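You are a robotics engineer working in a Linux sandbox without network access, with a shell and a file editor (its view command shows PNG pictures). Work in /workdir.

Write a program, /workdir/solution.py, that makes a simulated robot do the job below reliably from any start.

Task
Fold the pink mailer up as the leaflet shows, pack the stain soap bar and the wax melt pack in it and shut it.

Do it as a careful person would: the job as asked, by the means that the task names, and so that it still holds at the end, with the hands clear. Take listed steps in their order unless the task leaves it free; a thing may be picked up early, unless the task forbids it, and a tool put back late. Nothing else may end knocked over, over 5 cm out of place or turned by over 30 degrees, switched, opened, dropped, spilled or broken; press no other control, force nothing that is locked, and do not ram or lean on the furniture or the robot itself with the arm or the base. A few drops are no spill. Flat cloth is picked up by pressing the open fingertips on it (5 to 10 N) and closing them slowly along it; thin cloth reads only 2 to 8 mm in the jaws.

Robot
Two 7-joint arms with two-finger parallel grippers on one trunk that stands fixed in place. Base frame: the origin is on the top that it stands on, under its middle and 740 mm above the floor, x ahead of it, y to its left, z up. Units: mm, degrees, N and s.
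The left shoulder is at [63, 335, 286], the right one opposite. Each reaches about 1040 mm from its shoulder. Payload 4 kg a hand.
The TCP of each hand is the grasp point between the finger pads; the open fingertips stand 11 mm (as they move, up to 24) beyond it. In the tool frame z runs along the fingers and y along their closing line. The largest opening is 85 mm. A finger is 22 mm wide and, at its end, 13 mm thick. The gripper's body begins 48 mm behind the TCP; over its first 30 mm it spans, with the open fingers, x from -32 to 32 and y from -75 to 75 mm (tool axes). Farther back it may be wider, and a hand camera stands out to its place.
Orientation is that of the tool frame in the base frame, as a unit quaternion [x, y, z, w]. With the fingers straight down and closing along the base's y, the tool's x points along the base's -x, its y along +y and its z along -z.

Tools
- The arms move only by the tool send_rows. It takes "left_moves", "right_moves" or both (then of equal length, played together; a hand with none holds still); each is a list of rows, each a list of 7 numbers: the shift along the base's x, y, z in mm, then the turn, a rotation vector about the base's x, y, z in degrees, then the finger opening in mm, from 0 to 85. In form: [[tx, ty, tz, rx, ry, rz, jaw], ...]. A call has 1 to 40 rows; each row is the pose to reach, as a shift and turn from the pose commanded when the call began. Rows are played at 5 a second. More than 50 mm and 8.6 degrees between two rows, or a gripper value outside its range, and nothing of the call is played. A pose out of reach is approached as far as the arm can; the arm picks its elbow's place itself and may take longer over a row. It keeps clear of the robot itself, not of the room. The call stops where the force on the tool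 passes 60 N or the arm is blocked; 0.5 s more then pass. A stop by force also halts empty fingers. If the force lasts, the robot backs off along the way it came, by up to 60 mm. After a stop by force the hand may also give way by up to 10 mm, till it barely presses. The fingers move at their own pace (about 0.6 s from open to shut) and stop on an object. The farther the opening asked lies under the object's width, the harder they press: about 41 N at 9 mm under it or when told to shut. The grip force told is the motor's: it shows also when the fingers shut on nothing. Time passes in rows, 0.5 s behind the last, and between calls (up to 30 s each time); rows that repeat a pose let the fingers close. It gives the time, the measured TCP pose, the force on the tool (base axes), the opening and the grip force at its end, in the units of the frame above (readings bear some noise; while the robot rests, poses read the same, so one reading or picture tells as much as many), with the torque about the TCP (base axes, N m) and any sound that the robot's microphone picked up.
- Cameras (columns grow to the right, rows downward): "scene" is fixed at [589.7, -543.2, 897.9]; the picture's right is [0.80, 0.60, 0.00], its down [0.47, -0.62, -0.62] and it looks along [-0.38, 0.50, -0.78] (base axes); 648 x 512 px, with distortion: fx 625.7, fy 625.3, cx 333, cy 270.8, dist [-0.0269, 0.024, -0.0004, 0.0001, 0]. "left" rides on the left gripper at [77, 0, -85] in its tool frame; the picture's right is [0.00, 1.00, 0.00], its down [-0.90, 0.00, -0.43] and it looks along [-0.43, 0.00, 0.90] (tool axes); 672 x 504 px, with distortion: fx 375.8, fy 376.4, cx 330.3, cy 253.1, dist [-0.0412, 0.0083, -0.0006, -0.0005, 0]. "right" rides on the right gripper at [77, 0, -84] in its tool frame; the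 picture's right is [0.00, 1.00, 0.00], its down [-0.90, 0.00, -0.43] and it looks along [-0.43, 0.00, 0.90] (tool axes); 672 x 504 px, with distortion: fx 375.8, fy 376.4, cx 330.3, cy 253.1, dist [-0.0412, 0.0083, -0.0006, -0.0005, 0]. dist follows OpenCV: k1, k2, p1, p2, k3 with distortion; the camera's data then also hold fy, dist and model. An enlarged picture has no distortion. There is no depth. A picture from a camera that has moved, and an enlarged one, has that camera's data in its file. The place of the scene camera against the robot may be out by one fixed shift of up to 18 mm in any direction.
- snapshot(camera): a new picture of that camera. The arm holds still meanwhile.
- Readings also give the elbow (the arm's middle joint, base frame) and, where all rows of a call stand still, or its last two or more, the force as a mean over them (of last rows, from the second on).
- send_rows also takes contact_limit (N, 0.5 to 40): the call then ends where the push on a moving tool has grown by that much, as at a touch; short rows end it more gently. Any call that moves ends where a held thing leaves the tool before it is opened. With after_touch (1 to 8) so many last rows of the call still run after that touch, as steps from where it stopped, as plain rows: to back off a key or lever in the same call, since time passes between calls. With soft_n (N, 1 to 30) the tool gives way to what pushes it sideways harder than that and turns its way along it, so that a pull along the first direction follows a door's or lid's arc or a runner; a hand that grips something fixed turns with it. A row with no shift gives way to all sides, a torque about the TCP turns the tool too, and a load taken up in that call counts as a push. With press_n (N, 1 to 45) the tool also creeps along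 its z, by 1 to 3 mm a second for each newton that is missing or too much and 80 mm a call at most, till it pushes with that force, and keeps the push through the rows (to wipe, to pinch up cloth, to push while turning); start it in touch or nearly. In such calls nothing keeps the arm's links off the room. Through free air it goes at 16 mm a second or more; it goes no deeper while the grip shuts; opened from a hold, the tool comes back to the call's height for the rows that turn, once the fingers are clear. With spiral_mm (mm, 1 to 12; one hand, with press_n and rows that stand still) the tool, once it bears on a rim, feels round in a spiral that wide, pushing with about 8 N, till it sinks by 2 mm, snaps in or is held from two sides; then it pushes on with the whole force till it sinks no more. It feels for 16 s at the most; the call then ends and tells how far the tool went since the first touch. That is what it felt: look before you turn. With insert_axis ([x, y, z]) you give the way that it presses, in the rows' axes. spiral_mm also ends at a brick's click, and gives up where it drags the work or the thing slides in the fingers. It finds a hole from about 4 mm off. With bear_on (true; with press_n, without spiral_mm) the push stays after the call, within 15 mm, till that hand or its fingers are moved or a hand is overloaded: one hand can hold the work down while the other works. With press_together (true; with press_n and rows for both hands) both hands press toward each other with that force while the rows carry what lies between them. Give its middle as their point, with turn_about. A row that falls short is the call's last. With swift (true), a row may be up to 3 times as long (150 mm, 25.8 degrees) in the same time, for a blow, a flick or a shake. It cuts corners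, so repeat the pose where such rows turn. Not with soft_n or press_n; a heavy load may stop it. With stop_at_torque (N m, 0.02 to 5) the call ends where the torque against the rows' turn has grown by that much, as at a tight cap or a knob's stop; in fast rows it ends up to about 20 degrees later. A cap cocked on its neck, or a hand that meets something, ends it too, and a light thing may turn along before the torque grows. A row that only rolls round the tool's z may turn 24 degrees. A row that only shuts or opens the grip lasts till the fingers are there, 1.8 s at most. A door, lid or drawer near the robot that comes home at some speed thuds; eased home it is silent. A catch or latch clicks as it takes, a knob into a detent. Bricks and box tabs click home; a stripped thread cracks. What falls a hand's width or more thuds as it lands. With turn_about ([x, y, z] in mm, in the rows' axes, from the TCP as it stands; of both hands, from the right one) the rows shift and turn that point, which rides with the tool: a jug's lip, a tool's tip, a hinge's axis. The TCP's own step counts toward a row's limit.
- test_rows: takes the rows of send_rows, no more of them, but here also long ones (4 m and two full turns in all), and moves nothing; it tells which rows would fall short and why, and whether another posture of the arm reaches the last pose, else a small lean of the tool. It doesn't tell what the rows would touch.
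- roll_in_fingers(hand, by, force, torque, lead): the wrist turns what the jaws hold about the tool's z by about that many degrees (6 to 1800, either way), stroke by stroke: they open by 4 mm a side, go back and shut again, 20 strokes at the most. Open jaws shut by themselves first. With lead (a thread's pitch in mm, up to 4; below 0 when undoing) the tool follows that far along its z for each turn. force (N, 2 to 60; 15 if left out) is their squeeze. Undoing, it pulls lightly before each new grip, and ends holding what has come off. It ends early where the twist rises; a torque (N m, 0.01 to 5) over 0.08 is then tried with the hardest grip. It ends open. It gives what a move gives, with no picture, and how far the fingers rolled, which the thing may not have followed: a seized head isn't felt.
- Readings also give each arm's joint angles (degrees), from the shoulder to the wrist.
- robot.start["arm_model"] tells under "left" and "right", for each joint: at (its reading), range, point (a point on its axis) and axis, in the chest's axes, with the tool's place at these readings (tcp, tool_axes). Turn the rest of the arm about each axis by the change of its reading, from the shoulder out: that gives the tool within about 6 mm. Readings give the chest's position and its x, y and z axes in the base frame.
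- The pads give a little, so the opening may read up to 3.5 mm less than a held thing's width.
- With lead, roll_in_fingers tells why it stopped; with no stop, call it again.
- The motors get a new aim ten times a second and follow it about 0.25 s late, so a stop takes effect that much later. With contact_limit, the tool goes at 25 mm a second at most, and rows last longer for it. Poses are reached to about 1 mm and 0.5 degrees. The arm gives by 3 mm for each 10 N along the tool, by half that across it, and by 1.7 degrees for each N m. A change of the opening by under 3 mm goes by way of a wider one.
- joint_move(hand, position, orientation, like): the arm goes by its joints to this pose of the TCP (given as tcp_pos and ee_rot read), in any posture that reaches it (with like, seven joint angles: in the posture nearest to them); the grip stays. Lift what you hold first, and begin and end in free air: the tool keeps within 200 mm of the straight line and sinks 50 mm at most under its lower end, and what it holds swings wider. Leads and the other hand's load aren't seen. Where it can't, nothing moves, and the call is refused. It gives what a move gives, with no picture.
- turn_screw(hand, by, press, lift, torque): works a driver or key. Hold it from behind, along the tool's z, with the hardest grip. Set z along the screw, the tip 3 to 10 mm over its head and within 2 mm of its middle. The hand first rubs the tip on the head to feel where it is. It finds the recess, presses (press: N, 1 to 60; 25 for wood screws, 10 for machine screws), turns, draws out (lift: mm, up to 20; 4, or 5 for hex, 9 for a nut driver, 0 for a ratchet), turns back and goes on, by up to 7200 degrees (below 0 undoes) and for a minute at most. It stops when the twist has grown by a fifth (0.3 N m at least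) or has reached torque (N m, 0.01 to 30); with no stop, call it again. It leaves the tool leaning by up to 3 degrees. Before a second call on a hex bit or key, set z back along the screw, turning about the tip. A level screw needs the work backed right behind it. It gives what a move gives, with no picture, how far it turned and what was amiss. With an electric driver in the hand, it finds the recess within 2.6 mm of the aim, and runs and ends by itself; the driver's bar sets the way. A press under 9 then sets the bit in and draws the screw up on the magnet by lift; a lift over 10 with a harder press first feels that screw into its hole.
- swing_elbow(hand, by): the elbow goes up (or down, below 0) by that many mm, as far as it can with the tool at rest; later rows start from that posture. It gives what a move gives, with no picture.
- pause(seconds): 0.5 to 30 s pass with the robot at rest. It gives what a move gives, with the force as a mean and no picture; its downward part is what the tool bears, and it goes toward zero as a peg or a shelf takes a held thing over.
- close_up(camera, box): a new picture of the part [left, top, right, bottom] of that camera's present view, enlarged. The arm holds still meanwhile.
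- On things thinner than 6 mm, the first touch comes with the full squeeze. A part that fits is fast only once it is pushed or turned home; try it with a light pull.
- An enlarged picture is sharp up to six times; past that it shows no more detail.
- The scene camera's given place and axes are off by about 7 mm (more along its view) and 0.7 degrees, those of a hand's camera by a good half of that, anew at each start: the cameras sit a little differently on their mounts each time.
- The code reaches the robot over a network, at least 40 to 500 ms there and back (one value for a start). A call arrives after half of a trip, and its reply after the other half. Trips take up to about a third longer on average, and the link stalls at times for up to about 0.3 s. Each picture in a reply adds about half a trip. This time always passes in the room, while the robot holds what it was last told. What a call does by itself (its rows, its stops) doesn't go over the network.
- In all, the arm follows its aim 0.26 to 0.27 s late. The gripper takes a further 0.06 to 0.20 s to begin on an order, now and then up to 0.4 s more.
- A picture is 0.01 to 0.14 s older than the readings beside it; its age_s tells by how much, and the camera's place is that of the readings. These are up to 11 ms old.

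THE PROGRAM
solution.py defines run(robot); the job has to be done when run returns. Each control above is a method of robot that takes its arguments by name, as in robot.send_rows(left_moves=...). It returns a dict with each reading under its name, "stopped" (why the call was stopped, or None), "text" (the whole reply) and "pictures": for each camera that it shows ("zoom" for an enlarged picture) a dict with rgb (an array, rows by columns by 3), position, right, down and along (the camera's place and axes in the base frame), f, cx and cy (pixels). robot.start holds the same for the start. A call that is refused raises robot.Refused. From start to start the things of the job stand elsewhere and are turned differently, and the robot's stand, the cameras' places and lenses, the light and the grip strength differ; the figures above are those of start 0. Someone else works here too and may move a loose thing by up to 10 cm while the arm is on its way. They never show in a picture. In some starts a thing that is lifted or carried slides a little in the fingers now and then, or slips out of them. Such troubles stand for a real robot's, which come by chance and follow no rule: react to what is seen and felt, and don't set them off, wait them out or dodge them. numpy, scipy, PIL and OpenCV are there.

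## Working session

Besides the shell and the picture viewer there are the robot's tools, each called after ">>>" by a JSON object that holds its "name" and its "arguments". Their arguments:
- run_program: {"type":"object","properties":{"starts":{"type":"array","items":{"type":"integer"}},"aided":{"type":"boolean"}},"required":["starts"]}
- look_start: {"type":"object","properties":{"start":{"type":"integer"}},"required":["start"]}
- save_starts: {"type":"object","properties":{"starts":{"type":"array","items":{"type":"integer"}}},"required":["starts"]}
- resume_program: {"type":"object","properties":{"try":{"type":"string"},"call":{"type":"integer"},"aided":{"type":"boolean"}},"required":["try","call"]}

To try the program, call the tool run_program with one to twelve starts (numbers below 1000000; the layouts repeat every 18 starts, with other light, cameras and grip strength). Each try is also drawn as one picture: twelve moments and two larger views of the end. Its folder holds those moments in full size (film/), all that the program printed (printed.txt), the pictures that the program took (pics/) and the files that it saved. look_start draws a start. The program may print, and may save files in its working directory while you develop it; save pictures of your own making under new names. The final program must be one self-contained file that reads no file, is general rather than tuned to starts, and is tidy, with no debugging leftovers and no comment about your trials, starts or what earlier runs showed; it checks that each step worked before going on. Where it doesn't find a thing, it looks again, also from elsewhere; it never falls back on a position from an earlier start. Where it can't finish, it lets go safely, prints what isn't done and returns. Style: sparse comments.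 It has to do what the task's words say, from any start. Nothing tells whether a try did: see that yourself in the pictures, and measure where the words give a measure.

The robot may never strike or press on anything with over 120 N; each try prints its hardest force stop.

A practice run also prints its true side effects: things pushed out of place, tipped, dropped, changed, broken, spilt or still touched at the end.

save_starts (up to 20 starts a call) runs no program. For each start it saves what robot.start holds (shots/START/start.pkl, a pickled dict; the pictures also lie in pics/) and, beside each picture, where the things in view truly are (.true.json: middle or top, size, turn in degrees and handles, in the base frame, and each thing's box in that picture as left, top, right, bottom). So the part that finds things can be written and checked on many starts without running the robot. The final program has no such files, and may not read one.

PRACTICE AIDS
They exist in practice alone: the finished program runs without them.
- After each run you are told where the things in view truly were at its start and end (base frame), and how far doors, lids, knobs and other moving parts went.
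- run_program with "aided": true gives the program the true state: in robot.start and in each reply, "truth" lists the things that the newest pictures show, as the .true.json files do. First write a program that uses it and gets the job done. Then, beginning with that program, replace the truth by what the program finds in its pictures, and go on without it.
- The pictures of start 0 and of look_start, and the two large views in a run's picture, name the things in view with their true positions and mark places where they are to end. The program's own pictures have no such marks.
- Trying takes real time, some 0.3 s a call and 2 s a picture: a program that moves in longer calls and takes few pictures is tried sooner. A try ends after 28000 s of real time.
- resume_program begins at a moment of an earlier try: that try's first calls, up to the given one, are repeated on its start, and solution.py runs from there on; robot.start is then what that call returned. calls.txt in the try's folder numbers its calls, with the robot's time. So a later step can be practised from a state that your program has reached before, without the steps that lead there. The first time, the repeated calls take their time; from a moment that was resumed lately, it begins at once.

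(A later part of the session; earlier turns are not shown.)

>>> {"name": "run_program", "arguments": {"starts": [73,91,79,97,71,89,60,78,45], "aided": true}}

```text
start 73: the program ran to its end; ended at 992 s after 618 calls; force stops 0; side effects: none; picture: runs/090_start73/film.png
truly, at the start (base frame, mm): pink mailer middle [183.0, -58.0, 2.0], turned -138.0 degrees; stain soap bar middle [220.0, -491.0, 10.0], turned 170.0 degrees; pink mailer inside top [185.0, -61.0, 3.0], turned -138.0 degrees; wax melt pack middle [11.0, 214.0, 10.0], turned -128.0 degrees; leaflet middle [537.0, -120.0, 133.0], turned -95.0 degrees; pink mailer left back ear middle [333.0, -44.0, 2.0], turned to 0.0 degrees (shut 90.0, open 0.0); pink mailer left lid wing middle [385.0, -119.0, 2.0], turned to 0.0 degrees (shut 90.0, open 0.0); pink mailer left wall top middle [306.0, 52.0, 2.0], turned to 0.0 degrees (shut 90.0, open 0.0); pink mailer left outer wall middle [280.0, 29.0, 2.0], turned to -0.0 degrees (shut 90.0, open 0.0); pink mailer left inner wall middle [332.0, 75.0, 2.0], turned to 0.0 degrees (shut 90.0, open 0.0); pink mailer back wall middle [243.0, -126.0, 2.0], turned to -0.0 degrees (shut 90.0, open 0.0); pink mailer lid middle [302.0, -192.0, 2.0], turned to -0.0 degrees (shut 90.0, open 0.0); pink mailer left front ear middle [214.0, 89.0, 2.0], turned to -0.0 degrees (shut 90.0, open 0.0); pink mailer tuck flap middle [359.0, -256.0, 2.0], turned to -0.0 degrees (shut 90.0, open 0.0); pink mailer front wall middle [123.0, 10.0, 2.0], turned to 0.0 degrees (shut 90.0, open 0.0); pink mailer right lid wing middle [220.0, -266.0, 2.0], turned to 0.0 degrees (shut 90.0, open 0.0)
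truly, at the end (base frame, mm): pink mailer middle [273.0, 8.0, 2.0], turned 93.0 degrees; pink mailer left wall top middle [279.0, -87.0, 64.0], turned to 93.5 degrees (shut 90.0, open 0.0); pink mailer right wall top middle [268.0, 103.0, 64.0], turned to 93.9 degrees (shut 90.0, open 0.0); pink mailer left outer wall middle [279.0, -91.0, 33.0], turned to 89.6 degrees (shut 90.0, open 0.0); pink mailer left front ear middle [312.0, -85.0, 32.0], turned to 89.5 degrees (shut 90.0, open 0.0); pink mailer left lid wing middle [278.0, -79.0, 39.0], turned to 89.0 degrees (shut 90.0, open 0.0); pink mailer left inner wall middle [278.0, -83.0, 33.0], turned to 85.9 degrees (shut 90.0, open 0.0); pink mailer right front ear middle [301.0, 105.0, 32.0], turned to 89.5 degrees (shut 90.0, open 0.0); pink mailer right outer wall middle [268.0, 106.0, 33.0], turned to 89.6 degrees (shut 90.0, open 0.0); pink mailer right lid wing middle [268.0, 95.0, 39.0], turned to 89.0 degrees (shut 90.0, open 0.0); pink mailer right inner wall middle [268.0, 99.0, 33.0], turned to 85.5 degrees (shut 90.0, open 0.0); pink mailer lid middle [273.0, 8.0, 62.0], turned to 91.1 degrees (shut 90.0, open 0.0); pink mailer front wall middle [333.0, 11.0, 33.0], turned to 89.1 degrees (shut 90.0, open 0.0); pink mailer tuck flap middle [330.0, 11.0, 32.0], turned to 88.5 degrees (shut 90.0, open 0.0); leaflet middle [539.0, -120.0, 133.0], turned -94.0 degrees; pink mailer back wall middle [215.0, 5.0, 33.0], turned to 91.2 degrees (shut 90.0, open 0.0)
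truly, parts that move: pink mailer left back ear turns from 90 (shut) to 0 (open) degrees: 0 at the start, -10.1 to 171.8 on the way, 89.5 at the end; pink mailer left lid wing turns from 90 (shut) to 0 (open) degrees: 0 at the start, 0 to 104.1 on the way, 89 at the end; pink mailer left wall top turns from 90 (shut) to 0 (open) degrees: 0 at the start, -3.7 to 95.3 on the way, 93.5 at the end; pink mailer left outer wall turns from 90 (shut) to 0 (open) degrees: -0 at the start, -0.6 to 90.5 on the way, 89.6 at the end; pink mailer left inner wall turns from 90 (shut) to 0 (open) degrees: 0 at the start, -14.3 to 109.1 on the way, 85.9 at the end; pink mailer back wall turns from 90 (shut) to 0 (open) degrees: -0 at the start, -0 to 142.3 on the way, 91.2 at the end; pink mailer lid turns from 90 (shut) to 0 (open) degrees: -0 at the start, -17 to 91.1 on the way, 91.1 at the end; pink mailer left front ear turns from 90 (shut) to 0 (open) degrees: -0 at the start, -7.1 to 172 on the way, 89.5 at the end
DONE 618 992 cpu 214

start 91: the program ran to its end; ended at 358 s after 164 calls; force stops 0; side effects: none; picture: runs/090_start91/film.png
truly, at the start (base frame, mm): pink mailer middle [183.0, -58.0, 2.0], turned -138.0 degrees; stain soap bar middle [220.0, -491.0, 10.0], turned 170.0 degrees; pink mailer inside top [185.0, -61.0, 3.0], turned -138.0 degrees; wax melt pack middle [11.0, 214.0, 10.0], turned -128.0 degrees; leaflet middle [537.0, -119.0, 133.0], turned -95.0 degrees; pink mailer left lid wing middle [385.0, -119.0, 2.0], turned to 0.0 degrees (shut 90.0, open 0.0); pink mailer left back ear middle [333.0, -44.0, 2.0], turned to 0.0 degrees (shut 90.0, open 0.0); pink mailer left inner wall middle [332.0, 75.0, 2.0], turned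 to 0.0 degrees (shut 90.0, open 0.0); pink mailer left wall top middle [306.0, 52.0, 2.0], turned to 0.0 degrees (shut 90.0, open 0.0); pink mailer left outer wall middle [280.0, 29.0, 2.0], turned to -0.0 degrees (shut 90.0, open 0.0)
truly, at the end (base frame, mm): pink mailer middle [257.0, 211.0, 2.0], turned 162.0 degrees; stain soap bar middle [220.0, -491.0, 10.0], turned 170.0 degrees; pink mailer inside top [256.0, 207.0, 3.0], turned 162.0 degrees; wax melt pack middle [169.0, 510.0, 10.0], turned -14.0 degrees; pink mailer front wall middle [280.0, 283.0, 28.0], turned to 57.3 degrees (shut 90.0, open 0.0); pink mailer left front ear middle [395.0, 246.0, 27.0], turned to 0.0 degrees (shut 90.0, open 0.0); pink mailer right front ear middle [164.0, 318.0, 28.0], turned to 3.5 degrees (shut 90.0, open 0.0); pink mailer left outer wall middle [381.0, 172.0, 2.0], turned to -0.0 degrees (shut 90.0, open 0.0); pink mailer left wall top middle [414.0, 161.0, 2.0], turned to 0.0 degrees (shut 90.0, open 0.0); pink mailer back wall middle [230.0, 125.0, 2.0], turned to -0.0 degrees (shut 90.0, open 0.0); pink mailer right outer wall middle [133.0, 250.0, 2.0], turned to 0.0 degrees (shut 90.0, open 0.0); pink mailer left inner wall middle [447.0, 151.0, 2.0], turned to 0.0 degrees (shut 90.0, open 0.0); pink mailer left back ear middle [346.0, 89.0, 2.0], turned to 0.1 degrees (shut 90.0, open 0.0); pink mailer right wall top middle [100.0, 261.0, 2.0], turned to 0.0 degrees (shut 90.0, open 0.0); pink mailer right back ear middle [115.0, 163.0, 2.0], turned to 0.0 degrees (shut 90.0, open 0.0); pink mailer right inner wall middle [67.0, 271.0, 2.0], turned to 0.0 degrees (shut 90.0, open 0.0)
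truly, parts that move: pink mailer left lid wing turns from 90 (shut) to 0 (open) degrees: 0 at the start, 0 to 0 on the way, 0 at the end; pink mailer left back ear turns from 90 (shut) to 0 (open) degrees: 0 at the start, 0 to 0.1 on the way, 0.1 at the end; pink mailer left inner wall turns from 90 (shut) to 0 (open) degrees: 0 at the start, 0 to 0 on the way, 0 at the end; pink mailer left wall top turns from 90 (shut) to 0 (open) degrees: 0 at the start, 0 to 0 on the way, 0 at the end; pink mailer left outer wall turns from 90 (shut) to 0 (open) degrees: -0 at the start, -0 to 0.2 on the way, -0 at the end; pink mailer tuck flap turns from 90 (shut) to 0 (open) degrees: -0 at the start, -0 to -0 on the way, -0 at the end; pink mailer lid turns from 90 (shut) to 0 (open) degrees: -0 at the start, -0 to -0 on the way, -0 at the end; pink mailer right lid wing turns from 90 (shut) to 0 (open) degrees: 0 at the start, 0 to 0 on the way, 0 at the end
Not done from raising the front and the back wall on: there was no free way for the left hand.

start 79: the program ran to its end; ended at 1340 s after 687 calls; force stops 0; side effects: none; picture: runs/090_start79/film.png
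truly, at the start (base frame, mm): pink mailer middle [45.0, 167.0, 2.0], turned -93.0 degrees; stain soap bar middle [143.0, -221.0, 10.0], turned -158.0 degrees; wax melt pack middle [239.0, 470.0, 10.0], turned -9.0 degrees; pen pot middle [530.0, 750.0, 49.0], turned -82.0 degrees; leaflet middle [435.0, 266.0, 133.0], turned -88.0 degrees; pink mailer tuck flap middle [310.0, 154.0, 2.0], turned to -0.0 degrees (shut 90.0, open 0.0); pink mailer right lid wing middle [220.0, 48.0, 2.0], turned to 0.0 degrees (shut 90.0, open 0.0); pink mailer lid middle [225.0, 158.0, 2.0], turned to -0.0 degrees (shut 90.0, open 0.0); pink mailer right back ear middle [128.0, 42.0, 2.0], turned to 0.0 degrees (shut 90.0, open 0.0); pink mailer left lid wing middle [231.0, 268.0, 2.0], turned to 0.0 degrees (shut 90.0, open 0.0); pink mailer back wall middle [136.0, 163.0, 2.0], turned to -0.0 degrees (shut 90.0, open 0.0); pink mailer left back ear middle [141.0, 284.0, 2.0], turned to 0.0 degrees (shut 90.0, open 0.0); pink mailer right outer wall middle [39.0, 37.0, 2.0], turned to -0.0 degrees (shut 90.0, open 0.0); pink mailer right wall top middle [37.0, 2.0, 2.0], turned to 0.0 degrees (shut 90.0, open 0.0); pink mailer right inner wall middle [35.0, -32.0, 2.0], turned to 0.0 degrees (shut 90.0, open 0.0)
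truly, at the end (base frame, mm): pink mailer left wall top middle [287.0, -332.0, 64.0], turned to 93.6 degrees (shut 90.0, open 0.0); pink mailer right wall top middle [290.0, -142.0, 64.0], turned to 93.9 degrees (shut 90.0, open 0.0); pink mailer left outer wall middle [287.0, -335.0, 33.0], turned to 89.6 degrees (shut 90.0, open 0.0); pink mailer left front ear middle [320.0, -333.0, 32.0], turned to 89.5 degrees (shut 90.0, open 0.0); pink mailer left lid wing middle [287.0, -324.0, 39.0], turned to 89.0 degrees (shut 90.0, open 0.0); pink mailer right outer wall middle [290.0, -138.0, 33.0], turned to 89.6 degrees (shut 90.0, open 0.0); pink mailer right front ear middle [324.0, -142.0, 32.0], turned to 89.5 degrees (shut 90.0, open 0.0); pink mailer right lid wing middle [290.0, -150.0, 39.0], turned to 89.0 degrees (shut 90.0, open 0.0); pink mailer left inner wall middle [287.0, -328.0, 33.0], turned to 85.7 degrees (shut 90.0, open 0.0); pink mailer right inner wall middle [290.0, -146.0, 33.0], turned to 85.5 degrees (shut 90.0, open 0.0); pink mailer lid middle [289.0, -237.0, 62.0], turned to 91.1 degrees (shut 90.0, open 0.0); pink mailer front wall middle [348.0, -238.0, 33.0], turned to 89.1 degrees (shut 90.0, open 0.0); pink mailer tuck flap middle [345.0, -238.0, 32.0], turned to 88.5 degrees (shut 90.0, open 0.0); pink mailer back wall middle [231.0, -236.0, 33.0], turned to 91.2 degrees (shut 90.0, open 0.0); leaflet middle [439.0, 266.0, 133.0], turned -87.0 degrees
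truly, parts that move: pink mailer tuck flap turns from 90 (shut) to 0 (open) degrees: -0 at the start, -0 to 114.5 on the way, 88.5 at the end; pink mailer right lid wing turns from 90 (shut) to 0 (open) degrees: 0 at the start, 0 to 103.5 on the way, 89 at the end; pink mailer lid turns from 90 (shut) to 0 (open) degrees: -0 at the start, -17.8 to 91.1 on the way, 91.1 at the end; pink mailer right back ear turns from 90 (shut) to 0 (open) degrees: 0 at the start, -9.6 to 130.9 on the way, 89.5 at the end; pink mailer left lid wing turns from 90 (shut) to 0 (open) degrees: 0 at the start, -1 to 103.4 on the way, 89 at the end; pink mailer back wall turns from 90 (shut) to 0 (open) degrees: -0 at the start, -0.1 to 141.9 on the way, 91.2 at the end; pink mailer left back ear turns from 90 (shut) to 0 (open) degrees: 0 at the start, -9.6 to 172 on the way, 89.5 at the end; pink mailer right outer wall turns from 90 (shut) to 0 (open) degrees: -0 at the start, -0.3 to 90.5 on the way, 89.6 at the end
DONE 687 1338 cpu 314

start 97: the program ran to its end; ended at 1035 s after 650 calls; force stops 0; side effects: none; picture: runs/090_start97/film.png
truly, at the start (base frame, mm): pink mailer middle [45.0, 167.0, 2.0], turned -93.0 degrees; stain soap bar middle [143.0, -221.0, 10.0], turned -158.0 degrees; pink mailer inside top [49.0, 167.0, 3.0], turned -93.0 degrees; wax melt pack middle [239.0, 470.0, 10.0], turned -9.0 degrees; pink mailer tuck flap middle [310.0, 154.0, 2.0], turned to -0.0 degrees (shut 90.0, open 0.0); pink mailer right lid wing middle [220.0, 48.0, 2.0], turned to 0.0 degrees (shut 90.0, open 0.0); leaflet middle [435.0, 266.0, 133.0], turned -88.0 degrees; pen pot middle [530.0, 750.0, 49.0], turned -82.0 degrees; pink mailer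 lid middle [225.0, 158.0, 2.0], turned to -0.0 degrees (shut 90.0, open 0.0); pink mailer right back ear middle [128.0, 42.0, 2.0], turned to 0.0 degrees (shut 90.0, open 0.0); pink mailer back wall middle [136.0, 163.0, 2.0], turned to -0.0 degrees (shut 90.0, open 0.0); pink mailer left lid wing middle [231.0, 268.0, 2.0], turned to 0.0 degrees (shut 90.0, open 0.0); pink mailer right outer wall middle [39.0, 37.0, 2.0], turned to -0.0 degrees (shut 90.0, open 0.0); pink mailer right wall top middle [37.0, 2.0, 2.0], turned to 0.0 degrees (shut 90.0, open 0.0); pink mailer right inner wall middle [35.0, -32.0, 2.0], turned to 0.0 degrees (shut 90.0, open 0.0); pink mailer left back ear middle [141.0, 284.0, 2.0], turned to 0.0 degrees (shut 90.0, open 0.0)
truly, at the end (base frame, mm): pink mailer middle [298.0, -247.0, 2.0], turned 87.0 degrees; pink mailer left wall top middle [294.0, -343.0, 64.0], turned to 93.7 degrees (shut 90.0, open 0.0); pink mailer right wall top middle [302.0, -152.0, 64.0], turned to 93.6 degrees (shut 90.0, open 0.0); pink mailer left outer wall middle [294.0, -346.0, 33.0], turned to 89.6 degrees (shut 90.0, open 0.0); pink mailer left front ear middle [327.0, -344.0, 32.0], turned to 89.5 degrees (shut 90.0, open 0.0); pink mailer right outer wall middle [303.0, -149.0, 33.0], turned to 89.6 degrees (shut 90.0, open 0.0); pink mailer right front ear middle [336.0, -154.0, 32.0], turned to 89.5 degrees (shut 90.0, open 0.0); pink mailer left lid wing middle [294.0, -335.0, 39.0], turned to 89.0 degrees (shut 90.0, open 0.0); pink mailer right lid wing middle [302.0, -160.0, 39.0], turned to 89.0 degrees (shut 90.0, open 0.0); pink mailer left inner wall middle [294.0, -339.0, 33.0], turned to 85.6 degrees (shut 90.0, open 0.0); pink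 mailer right inner wall middle [302.0, -156.0, 33.0], turned to 85.7 degrees (shut 90.0, open 0.0); pink mailer lid middle [298.0, -247.0, 62.0], turned to 91.1 degrees (shut 90.0, open 0.0); pink mailer front wall middle [358.0, -250.0, 33.0], turned to 89.1 degrees (shut 90.0, open 0.0); pink mailer tuck flap middle [355.0, -250.0, 32.0], turned to 88.5 degrees (shut 90.0, open 0.0); pink mailer back wall middle [240.0, -245.0, 33.0], turned to 91.2 degrees (shut 90.0, open 0.0); leaflet middle [435.0, 266.0, 133.0], turned -88.0 degrees
truly, parts that move: pink mailer tuck flap turns from 90 (shut) to 0 (open) degrees: -0 at the start, -0.3 to 112.8 on the way, 88.5 at the end; pink mailer right lid wing turns from 90 (shut) to 0 (open) degrees: 0 at the start, -0.2 to 103.7 on the way, 89 at the end; pink mailer lid turns from 90 (shut) to 0 (open) degrees: -0 at the start, -16.9 to 91.1 on the way, 91.1 at the end; pink mailer right back ear turns from 90 (shut) to 0 (open) degrees: 0 at the start, -10.4 to 130.8 on the way, 89.5 at the end; pink mailer back wall turns from 90 (shut) to 0 (open) degrees: -0 at the start, -0.1 to 142.4 on the way, 91.2 at the end; pink mailer left lid wing turns from 90 (shut) to 0 (open) degrees: 0 at the start, 0 to 103.9 on the way, 89 at the end; pink mailer right outer wall turns from 90 (shut) to 0 (open) degrees: -0 at the start, -0.5 to 90.5 on the way, 89.6 at the end; pink mailer right wall top turns from 90 (shut) to 0 (open) degrees: 0 at the start, -3.6 to 96.8 on the way, 93.6 at the end
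DONE 650 1035 cpu 247

start 71: the program ran to its end; ended at 1149 s after 612 calls; force stops 0; side effects: none; picture: runs/090_start71/film.png
truly, at the start (base frame, mm): pink mailer middle [56.0, -164.0, 2.0], turned -89.0 degrees; stain soap bar middle [229.0, -372.0, 10.0], turned 148.0 degrees; wax melt pack middle [190.0, 110.0, 10.0], turned 89.0 degrees; leaflet middle [528.0, -122.0, 133.0], turned -97.0 degrees; pink mailer tuck flap middle [321.0, -158.0, 2.0], turned to -0.0 degrees (shut 90.0, open 0.0); pink mailer left lid wing middle [234.0, -50.0, 2.0], turned to 0.0 degrees (shut 90.0, open 0.0); pink mailer lid middle [235.0, -160.0, 2.0], turned to -0.0 degrees (shut 90.0, open 0.0); pink mailer left back ear middle [143.0, -41.0, 2.0], turned to 0.0 degrees (shut 90.0, open 0.0); pink mailer back wall middle [147.0, -162.0, 2.0], turned to -0.0 degrees (shut 90.0, open 0.0); pink mailer right lid wing middle [238.0, -270.0, 2.0], turned to 0.0 degrees (shut 90.0, open 0.0); pink mailer left outer wall middle [53.0, -34.0, 2.0], turned to -0.0 degrees (shut 90.0, open 0.0); pink mailer left wall top middle [52.0, 1.0, 2.0], turned to 0.0 degrees (shut 90.0, open 0.0); pink mailer left inner wall middle [52.0, 35.0, 2.0], turned to 0.0 degrees (shut 90.0, open 0.0); pink mailer right back ear middle [148.0, -283.0, 2.0], turned to 0.0 degrees (shut 90.0, open 0.0)
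truly, at the end (base frame, mm): pink mailer middle [282.0, 74.0, 2.0], turned 96.0 degrees; pink mailer left wall top middle [292.0, -20.0, 64.0], turned to 94.4 degrees (shut 90.0, open 0.0); pink mailer right wall top middle [273.0, 169.0, 64.0], turned to 94.1 degrees (shut 90.0, open 0.0); pink mailer left outer wall middle [292.0, -24.0, 33.0], turned to 89.6 degrees (shut 90.0, open 0.0); pink mailer left front ear middle [325.0, -17.0, 32.0], turned to 89.5 degrees (shut 90.0, open 0.0); pink mailer left lid wing middle [290.0, -13.0, 39.0], turned to 89.0 degrees (shut 90.0, open 0.0); pink mailer right front ear middle [306.0, 172.0, 32.0], turned to 89.5 degrees (shut 90.0, open 0.0); pink mailer left inner wall middle [291.0, -17.0, 33.0], turned to 84.9 degrees (shut 90.0, open 0.0); pink mailer right outer wall middle [273.0, 172.0, 33.0], turned to 89.6 degrees (shut 90.0, open 0.0); pink mailer right lid wing middle [273.0, 161.0, 39.0], turned to 89.0 degrees (shut 90.0, open 0.0); pink mailer right inner wall middle [273.0, 165.0, 33.0], turned to 85.2 degrees (shut 90.0, open 0.0); leaflet middle [528.0, -122.0, 133.0], turned -97.0 degrees; pink mailer lid middle [282.0, 74.0, 62.0], turned to 91.1 degrees (shut 90.0, open 0.0); pink mailer front wall middle [341.0, 80.0, 33.0], turned to 89.1 degrees (shut 90.0, open 0.0); pink mailer tuck flap middle [338.0, 80.0, 32.0], turned to 88.5 degrees (shut 90.0, open 0.0); pink mailer back wall middle [224.0, 69.0, 33.0], turned to 91.2 degrees (shut 90.0, open 0.0)
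truly, parts that move: pink mailer tuck flap turns from 90 (shut) to 0 (open) degrees: -0 at the start, -0 to 115.7 on the way, 88.5 at the end; pink mailer left lid wing turns from 90 (shut) to 0 (open) degrees: 0 at the start, 0 to 103.7 on the way, 89 at the end; pink mailer lid turns from 90 (shut) to 0 (open) degrees: -0 at the start, -15.8 to 91.1 on the way, 91.1 at the end; pink mailer left back ear turns from 90 (shut) to 0 (open) degrees: 0 at the start, -10.9 to 172 on the way, 89.5 at the end; pink mailer back wall turns from 90 (shut) to 0 (open) degrees: -0 at the start, -0 to 142.5 on the way, 91.2 at the end; pink mailer right lid wing turns from 90 (shut) to 0 (open) degrees: 0 at the start, 0 to 103.6 on the way, 89 at the end; pink mailer left outer wall turns from 90 (shut) to 0 (open) degrees: -0 at the start, -2.5 to 90.5 on the way, 89.6 at the end; pink mailer left wall top turns from 90 (shut) to 0 (open) degrees: 0 at the start, -3.2 to 95.8 on the way, 94.4 at the end
DONE 612 1148 cpu 263

start 89: the program ran to its end; ended at 1181 s after 675 calls; force stops 1, the hardest at 60 N; side effects: none; picture: runs/090_start89/film.png
truly, at the start (base frame, mm): pink mailer middle [56.0, -164.0, 2.0], turned -89.0 degrees; stain soap bar middle [229.0, -372.0, 10.0], turned 148.0 degrees; wax melt pack middle [190.0, 110.0, 10.0], turned 89.0 degrees; leaflet middle [528.0, -122.0, 133.0], turned -97.0 degrees; pink mailer tuck flap middle [321.0, -158.0, 2.0], turned to -0.0 degrees (shut 90.0, open 0.0); pink mailer left lid wing middle [234.0, -50.0, 2.0], turned to 0.0 degrees (shut 90.0, open 0.0); pink mailer lid middle [235.0, -160.0, 2.0], turned to -0.0 degrees (shut 90.0, open 0.0); pink mailer right lid wing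 middle [238.0, -270.0, 2.0], turned to 0.0 degrees (shut 90.0, open 0.0); pink mailer right back ear middle [148.0, -283.0, 2.0], turned to 0.0 degrees (shut 90.0, open 0.0); pink mailer left back ear middle [143.0, -41.0, 2.0], turned to 0.0 degrees (shut 90.0, open 0.0); pink mailer back wall middle [147.0, -162.0, 2.0], turned to -0.0 degrees (shut 90.0, open 0.0)
truly, at the end (base frame, mm): pink mailer middle [290.0, 15.0, 2.0], turned 93.0 degrees; pink mailer left wall top middle [295.0, -80.0, 64.0], turned to 94.2 degrees (shut 90.0, open 0.0); pink mailer right wall top middle [285.0, 110.0, 64.0], turned to 93.7 degrees (shut 90.0, open 0.0); pink mailer left outer wall middle [295.0, -83.0, 33.0], turned to 89.6 degrees (shut 90.0, open 0.0); pink mailer left front ear middle [328.0, -78.0, 32.0], turned to 89.5 degrees (shut 90.0, open 0.0); pink mailer left lid wing middle [294.0, -72.0, 39.0], turned to 89.0 degrees (shut 90.0, open 0.0); pink mailer right front ear middle [318.0, 112.0, 32.0], turned to 89.5 degrees (shut 90.0, open 0.0); pink mailer left inner wall middle [295.0, -76.0, 33.0], turned to 85.2 degrees (shut 90.0, open 0.0); pink mailer right outer wall middle [285.0, 113.0, 33.0], turned to 89.6 degrees (shut 90.0, open 0.0); pink mailer right lid wing middle [285.0, 102.0, 39.0], turned to 89.0 degrees (shut 90.0, open 0.0); pink mailer right inner wall middle [285.0, 106.0, 33.0], turned to 85.6 degrees (shut 90.0, open 0.0); leaflet middle [528.0, -122.0, 133.0], turned -97.0 degrees; pink mailer lid middle [290.0, 15.0, 62.0], turned to 91.1 degrees (shut 90.0, open 0.0); pink mailer front wall middle [349.0, 18.0, 33.0], turned to 89.1 degrees (shut 90.0, open 0.0); pink mailer tuck flap middle [346.0, 18.0, 32.0], turned to 88.5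 degrees (shut 90.0, open 0.0); pink mailer back wall middle [232.0, 12.0, 33.0], turned to 91.2 degrees (shut 90.0, open 0.0)
truly, parts that move: pink mailer tuck flap turns from 90 (shut) to 0 (open) degrees: -0 at the start, -0 to 115.4 on the way, 88.5 at the end; pink mailer left lid wing turns from 90 (shut) to 0 (open) degrees: 0 at the start, 0 to 103.8 on the way, 89 at the end; pink mailer lid turns from 90 (shut) to 0 (open) degrees: -0 at the start, -17.7 to 91.1 on the way, 91.1 at the end; pink mailer right lid wing turns from 90 (shut) to 0 (open) degrees: 0 at the start, 0 to 103.6 on the way, 89 at the end; pink mailer right back ear turns from 90 (shut) to 0 (open) degrees: 0 at the start, -9.9 to 134.8 on the way, 89.5 at the end; pink mailer left back ear turns from 90 (shut) to 0 (open) degrees: 0 at the start, -9.9 to 172 on the way, 89.5 at the end; pink mailer back wall turns from 90 (shut) to 0 (open) degrees: -0 at the start, -0 to 142.1 on the way, 91.2 at the end; pink mailer right inner wall turns from 90 (shut) to 0 (open) degrees: 0 at the start, -20.8 to 107.9 on the way, 85.6 at the end
DONE 675 1180 cpu 313

start 60: the program ran to its end; ended at 957 s after 594 calls; force stops 0; side effects: none; picture: runs/090_start60/film.png
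truly, at the start (base frame, mm): pink mailer middle [258.0, -431.0, 2.0], turned -47.0 degrees; stain soap bar middle [497.0, -502.0, 10.0], turned 24.0 degrees; pink mailer inside top [261.0, -429.0, 3.0], turned -47.0 degrees; wax melt pack middle [120.0, -111.0, 10.0], turned 130.0 degrees; pink mailer right inner wall middle [395.0, -577.0, 2.0], turned to 0.0 degrees (shut 90.0, open 0.0); pink mailer right wall top middle [371.0, -552.0, 2.0], turned to 0.0 degrees (shut 90.0, open 0.0); pink mailer right back ear middle [406.0, -459.0, 2.0], turned to 0.0 degrees (shut 90.0, open 0.0); pink mailer right outer wall middle [347.0, -526.0, 2.0], turned to -0.0 degrees (shut 90.0, open 0.0); leaflet middle [583.0, -130.0, 133.0], turned -38.0 degrees; pink mailer right lid wing middle [465.0, -388.0, 2.0], turned to 0.0 degrees (shut 90.0, open 0.0); pink mailer right front ear middle [276.0, -581.0, 2.0], turned to -0.0 degrees (shut 90.0, open 0.0); pink mailer back wall middle [324.0, -369.0, 2.0], turned to -0.0 degrees (shut 90.0, open 0.0); pink mailer left lid wing middle [314.0, -228.0, 2.0], turned to 0.0 degrees (shut 90.0, open 0.0); pink mailer lid middle [389.0, -308.0, 2.0], turned to -0.0 degrees (shut 90.0, open 0.0); pink mailer tuck flap middle [451.0, -250.0, 2.0], turned to -0.0 degrees (shut 90.0, open 0.0); pink mailer front wall middle [192.0, -493.0, 2.0], turned to 0.0 degrees (shut 90.0, open 0.0)
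truly, at the end (base frame, mm): pink mailer middle [326.0, -347.0, 2.0], turned 71.0 degrees; pink mailer right wall top middle [356.0, -257.0, 64.0], turned to 93.1 degrees (shut 90.0, open 0.0); pink mailer left wall top middle [295.0, -438.0, 64.0], turned to 93.9 degrees (shut 90.0, open 0.0); pink mailer right front ear middle [388.0, -268.0, 32.0], turned to 89.5 degrees (shut 90.0, open 0.0); pink mailer right outer wall middle [358.0, -254.0, 33.0], turned to 89.6 degrees (shut 90.0, open 0.0); pink mailer left front ear middle [327.0, -448.0, 32.0], turned to 89.5 degrees (shut 90.0, open 0.0); pink mailer right lid wing middle [353.0, -264.0, 39.0], turned to 89.0 degrees (shut 90.0, open 0.0); pink mailer left outer wall middle [294.0, -441.0, 33.0], turned to 89.6 degrees (shut 90.0, open 0.0); pink mailer right inner wall middle [355.0, -261.0, 33.0], turned to 86.3 degrees (shut 90.0, open 0.0); pink mailer left lid wing middle [297.0, -430.0, 39.0], turned to 89.0 degrees (shut 90.0, open 0.0); pink mailer left inner wall middle [297.0, -434.0, 33.0], turned to 85.4 degrees (shut 90.0, open 0.0); leaflet middle [583.0, -130.0, 133.0], turned -38.0 degrees; pink mailer lid middle [326.0, -347.0, 62.0], turned to 91.1 degrees (shut 90.0, open 0.0); pink mailer front wall middle [382.0, -366.0, 33.0], turned to 89.1 degrees (shut 90.0, open 0.0); pink mailer tuck flap middle [379.0, -365.0, 32.0], turned to 88.5 degrees (shut 90.0, open 0.0); pink mailer back wall middle [271.0, -329.0, 33.0], turned to 91.2 degrees (shut 90.0, open 0.0)
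truly, parts that move: pink mailer right inner wall turns from 90 (shut) to 0 (open) degrees: 0 at the start, -17.7 to 109.3 on the way, 86.3 at the end; pink mailer right wall top turns from 90 (shut) to 0 (open) degrees: 0 at the start, -3.5 to 95 on the way, 93.1 at the end; pink mailer right back ear turns from 90 (shut) to 0 (open) degrees: 0 at the start, -13.9 to 132.8 on the way, 89.5 at the end; pink mailer right outer wall turns from 90 (shut) to 0 (open) degrees: -0 at the start, -0.1 to 90.4 on the way, 89.6 at the end; pink mailer right lid wing turns from 90 (shut) to 0 (open) degrees: 0 at the start, 0 to 103.2 on the way, 89 at the end; pink mailer right front ear turns from 90 (shut) to 0 (open) degrees: -0 at the start, -7.2 to 131.7 on the way, 89.5 at the end; pink mailer back wall turns from 90 (shut) to 0 (open) degrees: -0 at the start, -0 to 144.3 on the way, 91.2 at the end; pink mailer left lid wing turns from 90 (shut) to 0 (open) degrees: 0 at the start, -0.1 to 103.2 on the way, 89 at the end
DONE 594 956 cpu 271

start 78: the program ran to its end; ended at 1020 s after 619 calls; force stops 0; side effects: none; picture: runs/090_start78/film.png
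truly, at the start (base frame, mm): pink mailer middle [258.0, -431.0, 2.0], turned -47.0 degrees; stain soap bar middle [497.0, -502.0, 10.0], turned 24.0 degrees; pink mailer inside top [261.0, -429.0, 3.0], turned -47.0 degrees; wax melt pack middle [120.0, -111.0, 10.0], turned 130.0 degrees; leaflet middle [583.0, -130.0, 133.0], turned -38.0 degrees; pink mailer right inner wall middle [395.0, -577.0, 2.0], turned to 0.0 degrees (shut 90.0, open 0.0); pink mailer right wall top middle [371.0, -552.0, 2.0], turned to 0.0 degrees (shut 90.0, open 0.0); pink mailer right outer wall middle [347.0, -526.0, 2.0], turned to -0.0 degrees (shut 90.0, open 0.0); pink mailer left lid wing middle [314.0, -228.0, 2.0], turned to 0.0 degrees (shut 90.0, open 0.0); pink mailer right back ear middle [406.0, -459.0, 2.0], turned to 0.0 degrees (shut 90.0, open 0.0); pink mailer tuck flap middle [451.0, -250.0, 2.0], turned to -0.0 degrees (shut 90.0, open 0.0); pink mailer right front ear middle [276.0, -581.0, 2.0], turned to -0.0 degrees (shut 90.0, open 0.0); pink mailer right lid wing middle [465.0, -388.0, 2.0], turned to 0.0 degrees (shut 90.0, open 0.0); pink mailer lid middle [389.0, -308.0, 2.0], turned to -0.0 degrees (shut 90.0, open 0.0); pink mailer left back ear middle [240.0, -282.0, 2.0], turned to 0.0 degrees (shut 90.0, open 0.0); pink mailer back wall middle [324.0, -369.0, 2.0], turned to -0.0 degrees (shut 90.0, open 0.0)
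truly, at the end (base frame, mm): pink mailer middle [328.0, -331.0, 2.0], turned 73.0 degrees; pink mailer right wall top middle [356.0, -240.0, 64.0], turned to 93.5 degrees (shut 90.0, open 0.0); pink mailer left wall top middle [299.0, -422.0, 64.0], turned to 93.6 degrees (shut 90.0, open 0.0); pink mailer right outer wall middle [357.0, -237.0, 33.0], turned to 89.6 degrees (shut 90.0, open 0.0); pink mailer right front ear middle [387.0, -250.0, 32.0], turned to 89.5 degrees (shut 90.0, open 0.0); pink mailer left front ear middle [331.0, -432.0, 32.0], turned to 89.5 degrees (shut 90.0, open 0.0); pink mailer right lid wing middle [353.0, -247.0, 39.0], turned to 89.0 degrees (shut 90.0, open 0.0); pink mailer right inner wall middle [355.0, -244.0, 33.0], turned to 85.8 degrees (shut 90.0, open 0.0); pink mailer left outer wall middle [298.0, -425.0, 33.0], turned to 89.6 degrees (shut 90.0, open 0.0); pink mailer left lid wing middle [301.0, -414.0, 39.0], turned to 89.0 degrees (shut 90.0, open 0.0); pink mailer left inner wall middle [300.0, -418.0, 33.0], turned to 85.7 degrees (shut 90.0, open 0.0); leaflet middle [583.0, -130.0, 133.0], turned -38.0 degrees; pink mailer lid middle [327.0, -331.0, 62.0], turned to 91.1 degrees (shut 90.0, open 0.0); pink mailer front wall middle [384.0, -349.0, 33.0], turned to 89.1 degrees (shut 90.0, open 0.0); pink mailer tuck flap middle [381.0, -348.0, 32.0], turned to 88.5 degrees (shut 90.0, open 0.0); pink mailer back wall middle [272.0, -314.0, 33.0], turned to 91.2 degrees (shut 90.0, open 0.0)
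truly, parts that move: pink mailer right inner wall turns from 90 (shut) to 0 (open) degrees: 0 at the start, 0 to 110.9 on the way, 85.8 at the end; pink mailer right wall top turns from 90 (shut) to 0 (open) degrees: 0 at the start, -3.6 to 100.9 on the way, 93.5 at the end; pink mailer right outer wall turns from 90 (shut) to 0 (open) degrees: -0 at the start, -0.7 to 90.4 on the way, 89.6 at the end; pink mailer left lid wing turns from 90 (shut) to 0 (open) degrees: 0 at the start, 0 to 103.6 on the way, 89 at the end; pink mailer right back ear turns from 90 (shut) to 0 (open) degrees: 0 at the start, -12.6 to 130.5 on the way, 89.5 at the end; pink mailer tuck flap turns from 90 (shut) to 0 (open) degrees: -0 at the start, -0 to 112.7 on the way, 88.5 at the end; pink mailer right front ear turns from 90 (shut) to 0 (open) degrees: -0 at the start, -9.3 to 134.6 on the way, 89.5 at the end; pink mailer right lid wing turns from 90 (shut) to 0 (open) degrees: 0 at the start, 0 to 103.6 on the way, 89 at the end
DONE 619 1020 cpu 261

start 45: the program ran to its end; ended at 976 s after 603 calls; force stops 0; side effects: none; picture: runs/090_start45/film.png
truly, at the start (base frame, mm): pink mailer middle [229.0, 4.0, 2.0], turned 75.0 degrees; stain soap bar middle [178.0, 354.0, 10.0], turned -17.0 degrees; pink mailer inside top [225.0, 5.0, 3.0], turned 75.0 degrees; wax melt pack middle [69.0, -220.0, 10.0], turned -32.0 degrees; pink mailer front wall middle [316.0, -20.0, 2.0], turned to 0.0 degrees (shut 90.0, open 0.0); pink mailer left front ear middle [283.0, -136.0, 2.0], turned to -0.0 degrees (shut 90.0, open 0.0); pink mailer right front ear middle [346.0, 97.0, 2.0], turned to -0.0 degrees (shut 90.0, open 0.0); pink mailer right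 inner wall middle [281.0, 196.0, 2.0], turned to 0.0 degrees (shut 90.0, open 0.0); pink mailer right wall top middle [272.0, 163.0, 2.0], turned to 0.0 degrees (shut 90.0, open 0.0); pink mailer left outer wall middle [195.0, -122.0, 2.0], turned to -0.0 degrees (shut 90.0, open 0.0); pink mailer right outer wall middle [263.0, 129.0, 2.0], turned to -0.0 degrees (shut 90.0, open 0.0); pink mailer left wall top middle [186.0, -155.0, 2.0], turned to 0.0 degrees (shut 90.0, open 0.0); pink mailer left inner wall middle [177.0, -188.0, 2.0], turned to 0.0 degrees (shut 90.0, open 0.0); pink mailer right back ear middle [174.0, 144.0, 2.0], turned to 0.0 degrees (shut 90.0, open 0.0); pink mailer back wall middle [141.0, 27.0, 2.0], turned to -0.0 degrees (shut 90.0, open 0.0); pink mailer left back ear middle [111.0, -90.0, 2.0], turned to 0.0 degrees (shut 90.0, open 0.0)
truly, at the end (base frame, mm): pink mailer left wall top middle [308.0, -117.0, 64.0], turned to 93.9 degrees (shut 90.0, open 0.0); pink mailer right wall top middle [297.0, 73.0, 64.0], turned to 93.9 degrees (shut 90.0, open 0.0); pink mailer left front ear middle [341.0, -115.0, 32.0], turned to 89.5 degrees (shut 90.0, open 0.0); pink mailer left outer wall middle [308.0, -120.0, 33.0], turned to 89.6 degrees (shut 90.0, open 0.0); pink mailer left lid wing middle [307.0, -109.0, 39.0], turned to 89.0 degrees (shut 90.0, open 0.0); pink mailer right front ear middle [330.0, 75.0, 32.0], turned to 89.5 degrees (shut 90.0, open 0.0); pink mailer left inner wall middle [308.0, -113.0, 33.0], turned to 85.5 degrees (shut 90.0, open 0.0); pink mailer right outer wall middle [297.0, 76.0, 33.0], turned to 89.6 degrees (shut 90.0, open 0.0); pink mailer right lid wing middle [297.0, 65.0, 39.0], turned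 to 89.0 degrees (shut 90.0, open 0.0); pink mailer right inner wall middle [297.0, 69.0, 33.0], turned to 85.5 degrees (shut 90.0, open 0.0); pink mailer lid middle [302.0, -22.0, 62.0], turned to 91.1 degrees (shut 90.0, open 0.0); pink mailer front wall middle [362.0, -19.0, 33.0], turned to 89.1 degrees (shut 90.0, open 0.0); pink mailer tuck flap middle [359.0, -19.0, 32.0], turned to 88.5 degrees (shut 90.0, open 0.0); pink mailer back wall middle [244.0, -25.0, 33.0], turned to 91.2 degrees (shut 90.0, open 0.0)
truly, parts that move: pink mailer front wall turns from 90 (shut) to 0 (open) degrees: 0 at the start, -0.7 to 142.1 on the way, 89.1 at the end; pink mailer left front ear turns from 90 (shut) to 0 (open) degrees: -0 at the start, -8.1 to 172 on the way, 89.5 at the end; pink mailer right front ear turns from 90 (shut) to 0 (open) degrees: -0 at the start, -8.1 to 133 on the way, 89.5 at the end; pink mailer right inner wall turns from 90 (shut) to 0 (open) degrees: 0 at the start, -17.2 to 109.7 on the way, 85.5 at the end; pink mailer right wall top turns from 90 (shut) to 0 (open) degrees: 0 at the start, -3.4 to 95.7 on the way, 93.9 at the end; pink mailer left outer wall turns from 90 (shut) to 0 (open) degrees: -0 at the start, -0.3 to 90.4 on the way, 89.6 at the end; pink mailer right outer wall turns from 90 (shut) to 0 (open) degrees: -0 at the start, -0.1 to 90.4 on the way, 89.6 at the end; pink mailer left wall top turns from 90 (shut) to 0 (open) degrees: 0 at the start, -3.7 to 94.7 on the way, 93.9 at the end
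DONE 603 976 cpu 190
```

```bash
cd /workdir
for n in 73 91 79 97 71 89 60 78 45; do echo "-- $n"; grep -E "^PLAN|LETGO|FAILED|leant|60 N" runs/090_start$n/log.txt | sed -e "s/[]'[]//g" -e 's/\.0,/,/g' | cut -c1-215; done; sed -n '/raise_back/,$p' runs/090_start91/log.txt | sed -e 's/ e\[[^]]*\]//' | cut -c1-140 | head -22
```

```text
-- 73
PLAN cpu 38 111 {walls: (305, 201, 79, 0), ears: (267, 276, 73, 58), sides: (288, 208, 79, 65), bend: (238, -13, 95, 1), shut: (271, 11, 90, 97), tilt: (323, 153, 105, 107)}
-- 91
PLAN cpu 40 102 {walls: (306, 205, 79, 0), ears: (282, 229, 72, 1), sides: (289, 209, 79, 64), bend: (277, 90, 90, 26), shut: (277, 90, 90, 63), tilt: (264, 231, 164, 36)}
LETGO 121 there was no free way for the left hand raise_back, tilt_floor, bear, travel, travel, require
LETGO 137 there was no free way for the left hand raise_back, tilt_floor, bear, travel, travel, require
LETGO 153 there was no free way for the left hand raise_back, tilt_floor, bear, travel, travel, require
FAILED there was no free way for the left hand
LETGO 160 there was no free way for the left hand fold, fold, fold, logged, raise_back, tilt_floor, bear, travel, travel, require
-- 79
PLAN cpu 39 144 {walls: (318, -230, 92, 0), ears: (309, -252, 92, 56), sides: (309, -252, 101, 0), bend: (248, -194, 97, 5), shut: (293, -238, 92, 329), tilt: (324, -222, 56, 1)}
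    the right wrist leant on something, up to 62 N, hardest press of base, trunk or arm so far: 45 N, stopped in row 3 (right hand): the arm was blocked (hand on something outside); the commanded pose is now the mea
LETGO 648 the right hand did not get to its place (stopped in row 3 (right hand): the arm was blocked (hand on shut, travel, travel, require
    the right wrist leant on something, up to 58 N, hardest press of base, trunk or arm so far: 56 N, stopped in row 3 (right hand): the arm was blocked (hand on something outside); the commanded pose is now the mea
    the right wrist leant on something, up to 7 N, hardest press of base, trunk or arm so far: 56 N
    the right wrist leant on something, up to 6 N, hardest press of base, trunk or arm so far: 56 N
-- 97
PLAN cpu 36 130 {walls: (318, -229, 92, 0), ears: (308, -253, 92, 43), sides: (308, -253, 99, 0), bend: (277, -209, 100, 39), shut: (298, -250, 89, 53), tilt: (323, -222, 56, 1)}
    the right wrist leant on something, up to 15 N
    the right wrist leant on something, up to 20 N
    the right wrist leant on something, up to 20 N
    the right wrist leant on something, up to 20 N
    the right wrist leant on something, up to 62 N, hardest press of base, trunk or arm so far: 59 N, stopped in row 3 (right hand): the arm was blocked (hand on something outside); the commanded pose is now the mea
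LETGO 612 the right hand did not get to its place (stopped in row 3 (right hand): the arm was blocked (hand on shut, travel, travel, require
    the right wrist leant on something, up to 6 N, hardest press of base, trunk or arm so far: 59 N
    the right wrist leant on something, up to 8 N, hardest press of base, trunk or arm so far: 59 N
    the right wrist leant on something, up to 8 N, hardest press of base, trunk or arm so far: 59 N
    the right wrist leant on something, up to 58 N, hardest press of base, trunk or arm so far: 59 N, stopped in row 3 (right hand): the arm was blocked (hand on something outside); the commanded pose is now the mea
    the right wrist leant on something, up to 7 N, hardest press of base, trunk or arm so far: 59 N
    the right wrist leant on something, up to 5 N, hardest press of base, trunk or arm so far: 59 N
-- 71
PLAN cpu 39 137 {walls: (304, 201, 79, 0), ears: (276, 225, 73, 29), sides: (289, 208, 79, 61), bend: (222, -31, 101, 1), shut: (278, 78, 91, 72), tilt: (308, 182, 110, 123)}
-- 89
PLAN cpu 36 149 {walls: (306, 206, 79, 0), ears: (283, 226, 72, 2), sides: (288, 210, 79, 64), bend: (244, -4, 94, 1), shut: (286, 16, 91, 1), tilt: (313, 343, 163, 41)}
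    stopped in row 6 (right hand): the force on the tool passed its limit at 60 N (the readings are from after the stop); the commanded pose is now the measured one
LETGO 169 the left hand was stopped (stopped in row 6 (right hand): the force on the tool passed its limit at  raise_front, lift_edge, move, require
-- 60
PLAN cpu 36 151 {walls: (357, -349, 135, 1), ears: (310, -383, 122, 3), sides: (347, -306, 135, 0), bend: (259, -259, 85, 1), shut: (325, -350, 74, 6), tilt: (300, -369, 17, 99)}
-- 78
PLAN cpu 37 150 {walls: (361, -342, 135, 1), ears: (331, -393, 123, 1), sides: (345, -306, 135, 0), bend: (258, -255, 86, 1), shut: (325, -335, 77, 25), tilt: (480, -440, 99, 142)}
LETGO 472 the wax melt pack was not caught pack, pick, require
-- 45
PLAN cpu 36 81 {walls: (300, 0, 90, 0), ears: (300, 0, 90, 0), sides: (300, 0, 90, 0), bend: (284, 17, 91, 12), shut: (284, 17, 91, 7), tilt: (374, 109, 99, 6)}
LETGO 397 the left hand did not get to its place (out of reach) pack, travel, travel, require
LETGO 433 the left hand did not get to its place (out of reach) pack, travel, travel, require
LETGO 495 the wax melt pack is not in the mailer pack, require
###### raise_back [] 107
#108 t263 l tip[-132,27,150] F[0.6,-0.0,0.4] w0.0 q[47,22,-8,107,4,52,4] 
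#109 t265 r tip[-50,-111,96] F[0.7,0.6,0.5] w70.7 q[60,29,-24,112,17,42,53] 
   elbow r t267 [74, 27, -4, 112, 3, 40, 67]   moved 0.3
#111 t270 r tip[-33,-76,85] F[-0.4,0.6,-0.2] w70.7 q[58,27,-22,119,16,37,124] 
#112 t272 r tip[-31,-73,16] F[1.4,0.9,-0.5] w70.7 q[61,36,-18,122,25,25,123] 
#113 t274 r tip[-32,-59,11] F[0.1,-0.0,3.0] w3.1 q[60,35,-17,124,25,24,125] F=89
  == #116 pink [187,-63,223] q0.97 s0.7 err[-0.3,4.0] 1.1 tilt0 F=86/89
#117 t280 l tip[-211,39,224] F[0.2,-0.4,-0.4] w0.0 q[37,18,-7,96,2,66,17] 
#118 t286 r tip[-32,-59,11] F[-1.3,-0.1,0.5] w4.0 q[66,64,-3,51,3,66,94] rfe=4
  == #121 pink [265,236,161] q0.95 s0.5 err[-2.3,-0.3] -0.1 tilt1 
   route l False spare 28 -75 25 rows 22 top 249 cpu 0.9
LETGO 121 there was no free way for the left hand ['raise_back', 'tilt_floor', 'bear', 'travel', 'travel', 'require']
#122 t291 l tip[-155,142,224] F[-0.1,-0.0,-0.6] w0.0 q[37,18,-7,97,2,66,17] 
#123 t293 l tip[-155,141,265] F[-0.4,0.1,-0.7] w0.0 q[37,16,-7,92,2,73,17] 
#124 t294 r tip[-32,-74,11] F[0.1,-0.1,0.6] w24.2 q[66,64,-3,50,2,66,94] F=65
#125 t297 r tip[-31,-80,97] F[-0.2,1.3,-0.1] w24.2 q[66,58,-4,46,3,76,94] F=57
  == #128 pink [259,216,161] q0.97 s0.5 err[-1.6,-0.2] -0.3 tilt0 B=-0/-0
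###### raise_back [] 128
#129 t302 r tip[-33,-74,16] F[-1.0,-0.0,0.6] w70.6 q[67,63,-2,53,1,65,93] 
#130 t305 r tip[-32,-59,11] F[-0.3,0.2,2.4] w2.6 q[66,60,-2,58,2,62,92] F=90
  == #133 pink [260,216,161] q0.99 s0.5 err[-2.1,-0.6] -0.3 tilt0 F=89/90
```

```bash
cd /workdir && for n in 79 97; do echo "-- $n"; sed -n '/###### shut/,$p' runs/090_start$n/log.txt | sed -e 's/ e\[[^]]*\]//' -e 's/hardest press.*N//' | grep -n -B3 -A1 "leant" | grep -v "^--" | cut -c1-130 | head -$((n==79?14:26)); done
```

```text
-- 79
30-#647 t1260 l tip[190,-30,161] F[0.4,-0.2,-0.4] w0.0 q[59,28,20,96,-25,62,-29] 
31-   route r True spare -6 -6 68 rows 15 top 204 cpu 0.7
32-#648 t1262 r tip[-33,-59,156] F[0.3,0.1,-1.6] w1.7 q[0,37,12,97,-21,88,-76] 
33:    ['the right wrist leant on something, up to 62 N', '', 'stopped in row 3 (right hand): the arm was blocked (hand on somethi
34-LETGO 648 the right hand did not get to its place (stopped in row 3 (right hand): the arm was blocked (hand on ['shut', 'travel
39-#651 t1266 r tip[-33,-59,156] F[0.5,-0.3,0.0] w0.0 q[0,38,12,97,-21,88,-76] 
40-    ['']
41-#652 t1267 r tip[-34,-53,162] F[0.9,0.3,-0.5] w0.0 q[0,37,12,97,-20,89,-76] 
42:    ['the right wrist leant on something, up to 58 N', '', 'stopped in row 3 (right hand): the arm was blocked (hand on somethi
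43-  == #655 pink [287,-236,89] q0.98 s0.4 err[0.6,1.9] 0.1 tilt0 B=90/91 L=87/91 T=96/88
44-###### shut [] 655
45-#656 t1272 l tip[171,55,154] F[1.0,0.0,0.2] w50.2 q[16,24,-29,130,-72,27,57] 
46:    ['the right wrist leant on something, up to 7 N', '']
47-   route r True spare -2 -2 48 rows 20 top 179 cpu 0.4
-- 97
25-#606 t952 l tip[55,4,112] F[0.0,-0.7,-0.1] w0.1 q[55,38,-17,88,16,44,103] T=110
26-#607 t954 l tip[56,3,91] F[0.3,-0.6,2.7] w0.1 q[55,40,-17,89,17,42,102] 
27-#608 t955 r tip[-33,-70,136] F[-0.1,-0.1,-0.3] w45.3 q[-3,39,11,97,-21,84,-74] T=104
28:    ['the right wrist leant on something, up to 15 N']
29-#609 t957 l tip[55,-2,65] F[2.0,1.2,8.0] w0.1 q[55,43,-16,90,18,38,102] L=91 T=88
30:    ['the right wrist leant on something, up to 20 N']
31-#610 t959 l tip[55,-2,134] F[1.1,-0.2,0.4] w0.1 q[54,37,-18,86,15,48,104] 
32:    ['the right wrist leant on something, up to 20 N']
33-   route l True spare 26 26 69 rows 25 top 191 cpu 0.4
34-#611 t965 l tip[190,-26,160] F[-0.2,0.3,-0.1] w0.1 q[58,31,20,92,-25,64,-29] 
35:    ['the right wrist leant on something, up to 20 N']
36-   route r True spare 5 5 68 rows 15 top 213 cpu 0.4
37-#612 t967 r tip[-32,-56,146] F[-0.2,1.4,0.4] w3.9 q[-3,39,11,97,-21,87,-75] 
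38:    ['the right wrist leant on something, up to 62 N', '', 'stopped in row 3 (right hand): the arm was blocked (hand on somethi
39-LETGO 612 the right hand did not get to its place (stopped in row 3 (right hand): the arm was blocked (hand on ['shut', 'travel
40-#613 t968 l tip[190,-26,161] F[-0.1,-0.1,-0.1] w0.1 q[58,31,20,92,-25,64,-28] 
41:    ['the right wrist leant on something, up to 6 N', '']
42-#614 t969 l tip[196,-34,199] F[0.3,0.0,0.4] w0.1 q[58,28,20,88,-24,70,-30] 
43:    ['the right wrist leant on something, up to 8 N', '']
44-#615 t970 r tip[-32,-55,146] F[-0.4,0.5,-0.5] w0.0 q[-3,39,11,97,-21,87,-75] 
45:    ['the right wrist leant on something, up to 8 N', '']
46-#616 t971 r tip[-32,-50,151] F[0.2,0.2,0.0] w0.0 q[-3,39,11,97,-20,88,-76] 
47:    ['the right wrist leant on something, up to 58 N', '', 'stopped in row 3 (right hand): the arm was blocked (hand on somethi
48-  == #619 pink [297,-249,87] q0.84 s0.6 err[-1.2,1.2] 0.3 tilt0 B=91/91 L=45/91 T=76/88
49-  == #619 pink [297,-248,87] q0.99 s0.6 err[-1.0,1.2] 0.4 tilt0 F=106/89 B=91/91 L=88/91 T=88/88 rfe=90 rbe=92 rw=91/89 ro=89/9
50-###### shut [] 619
```

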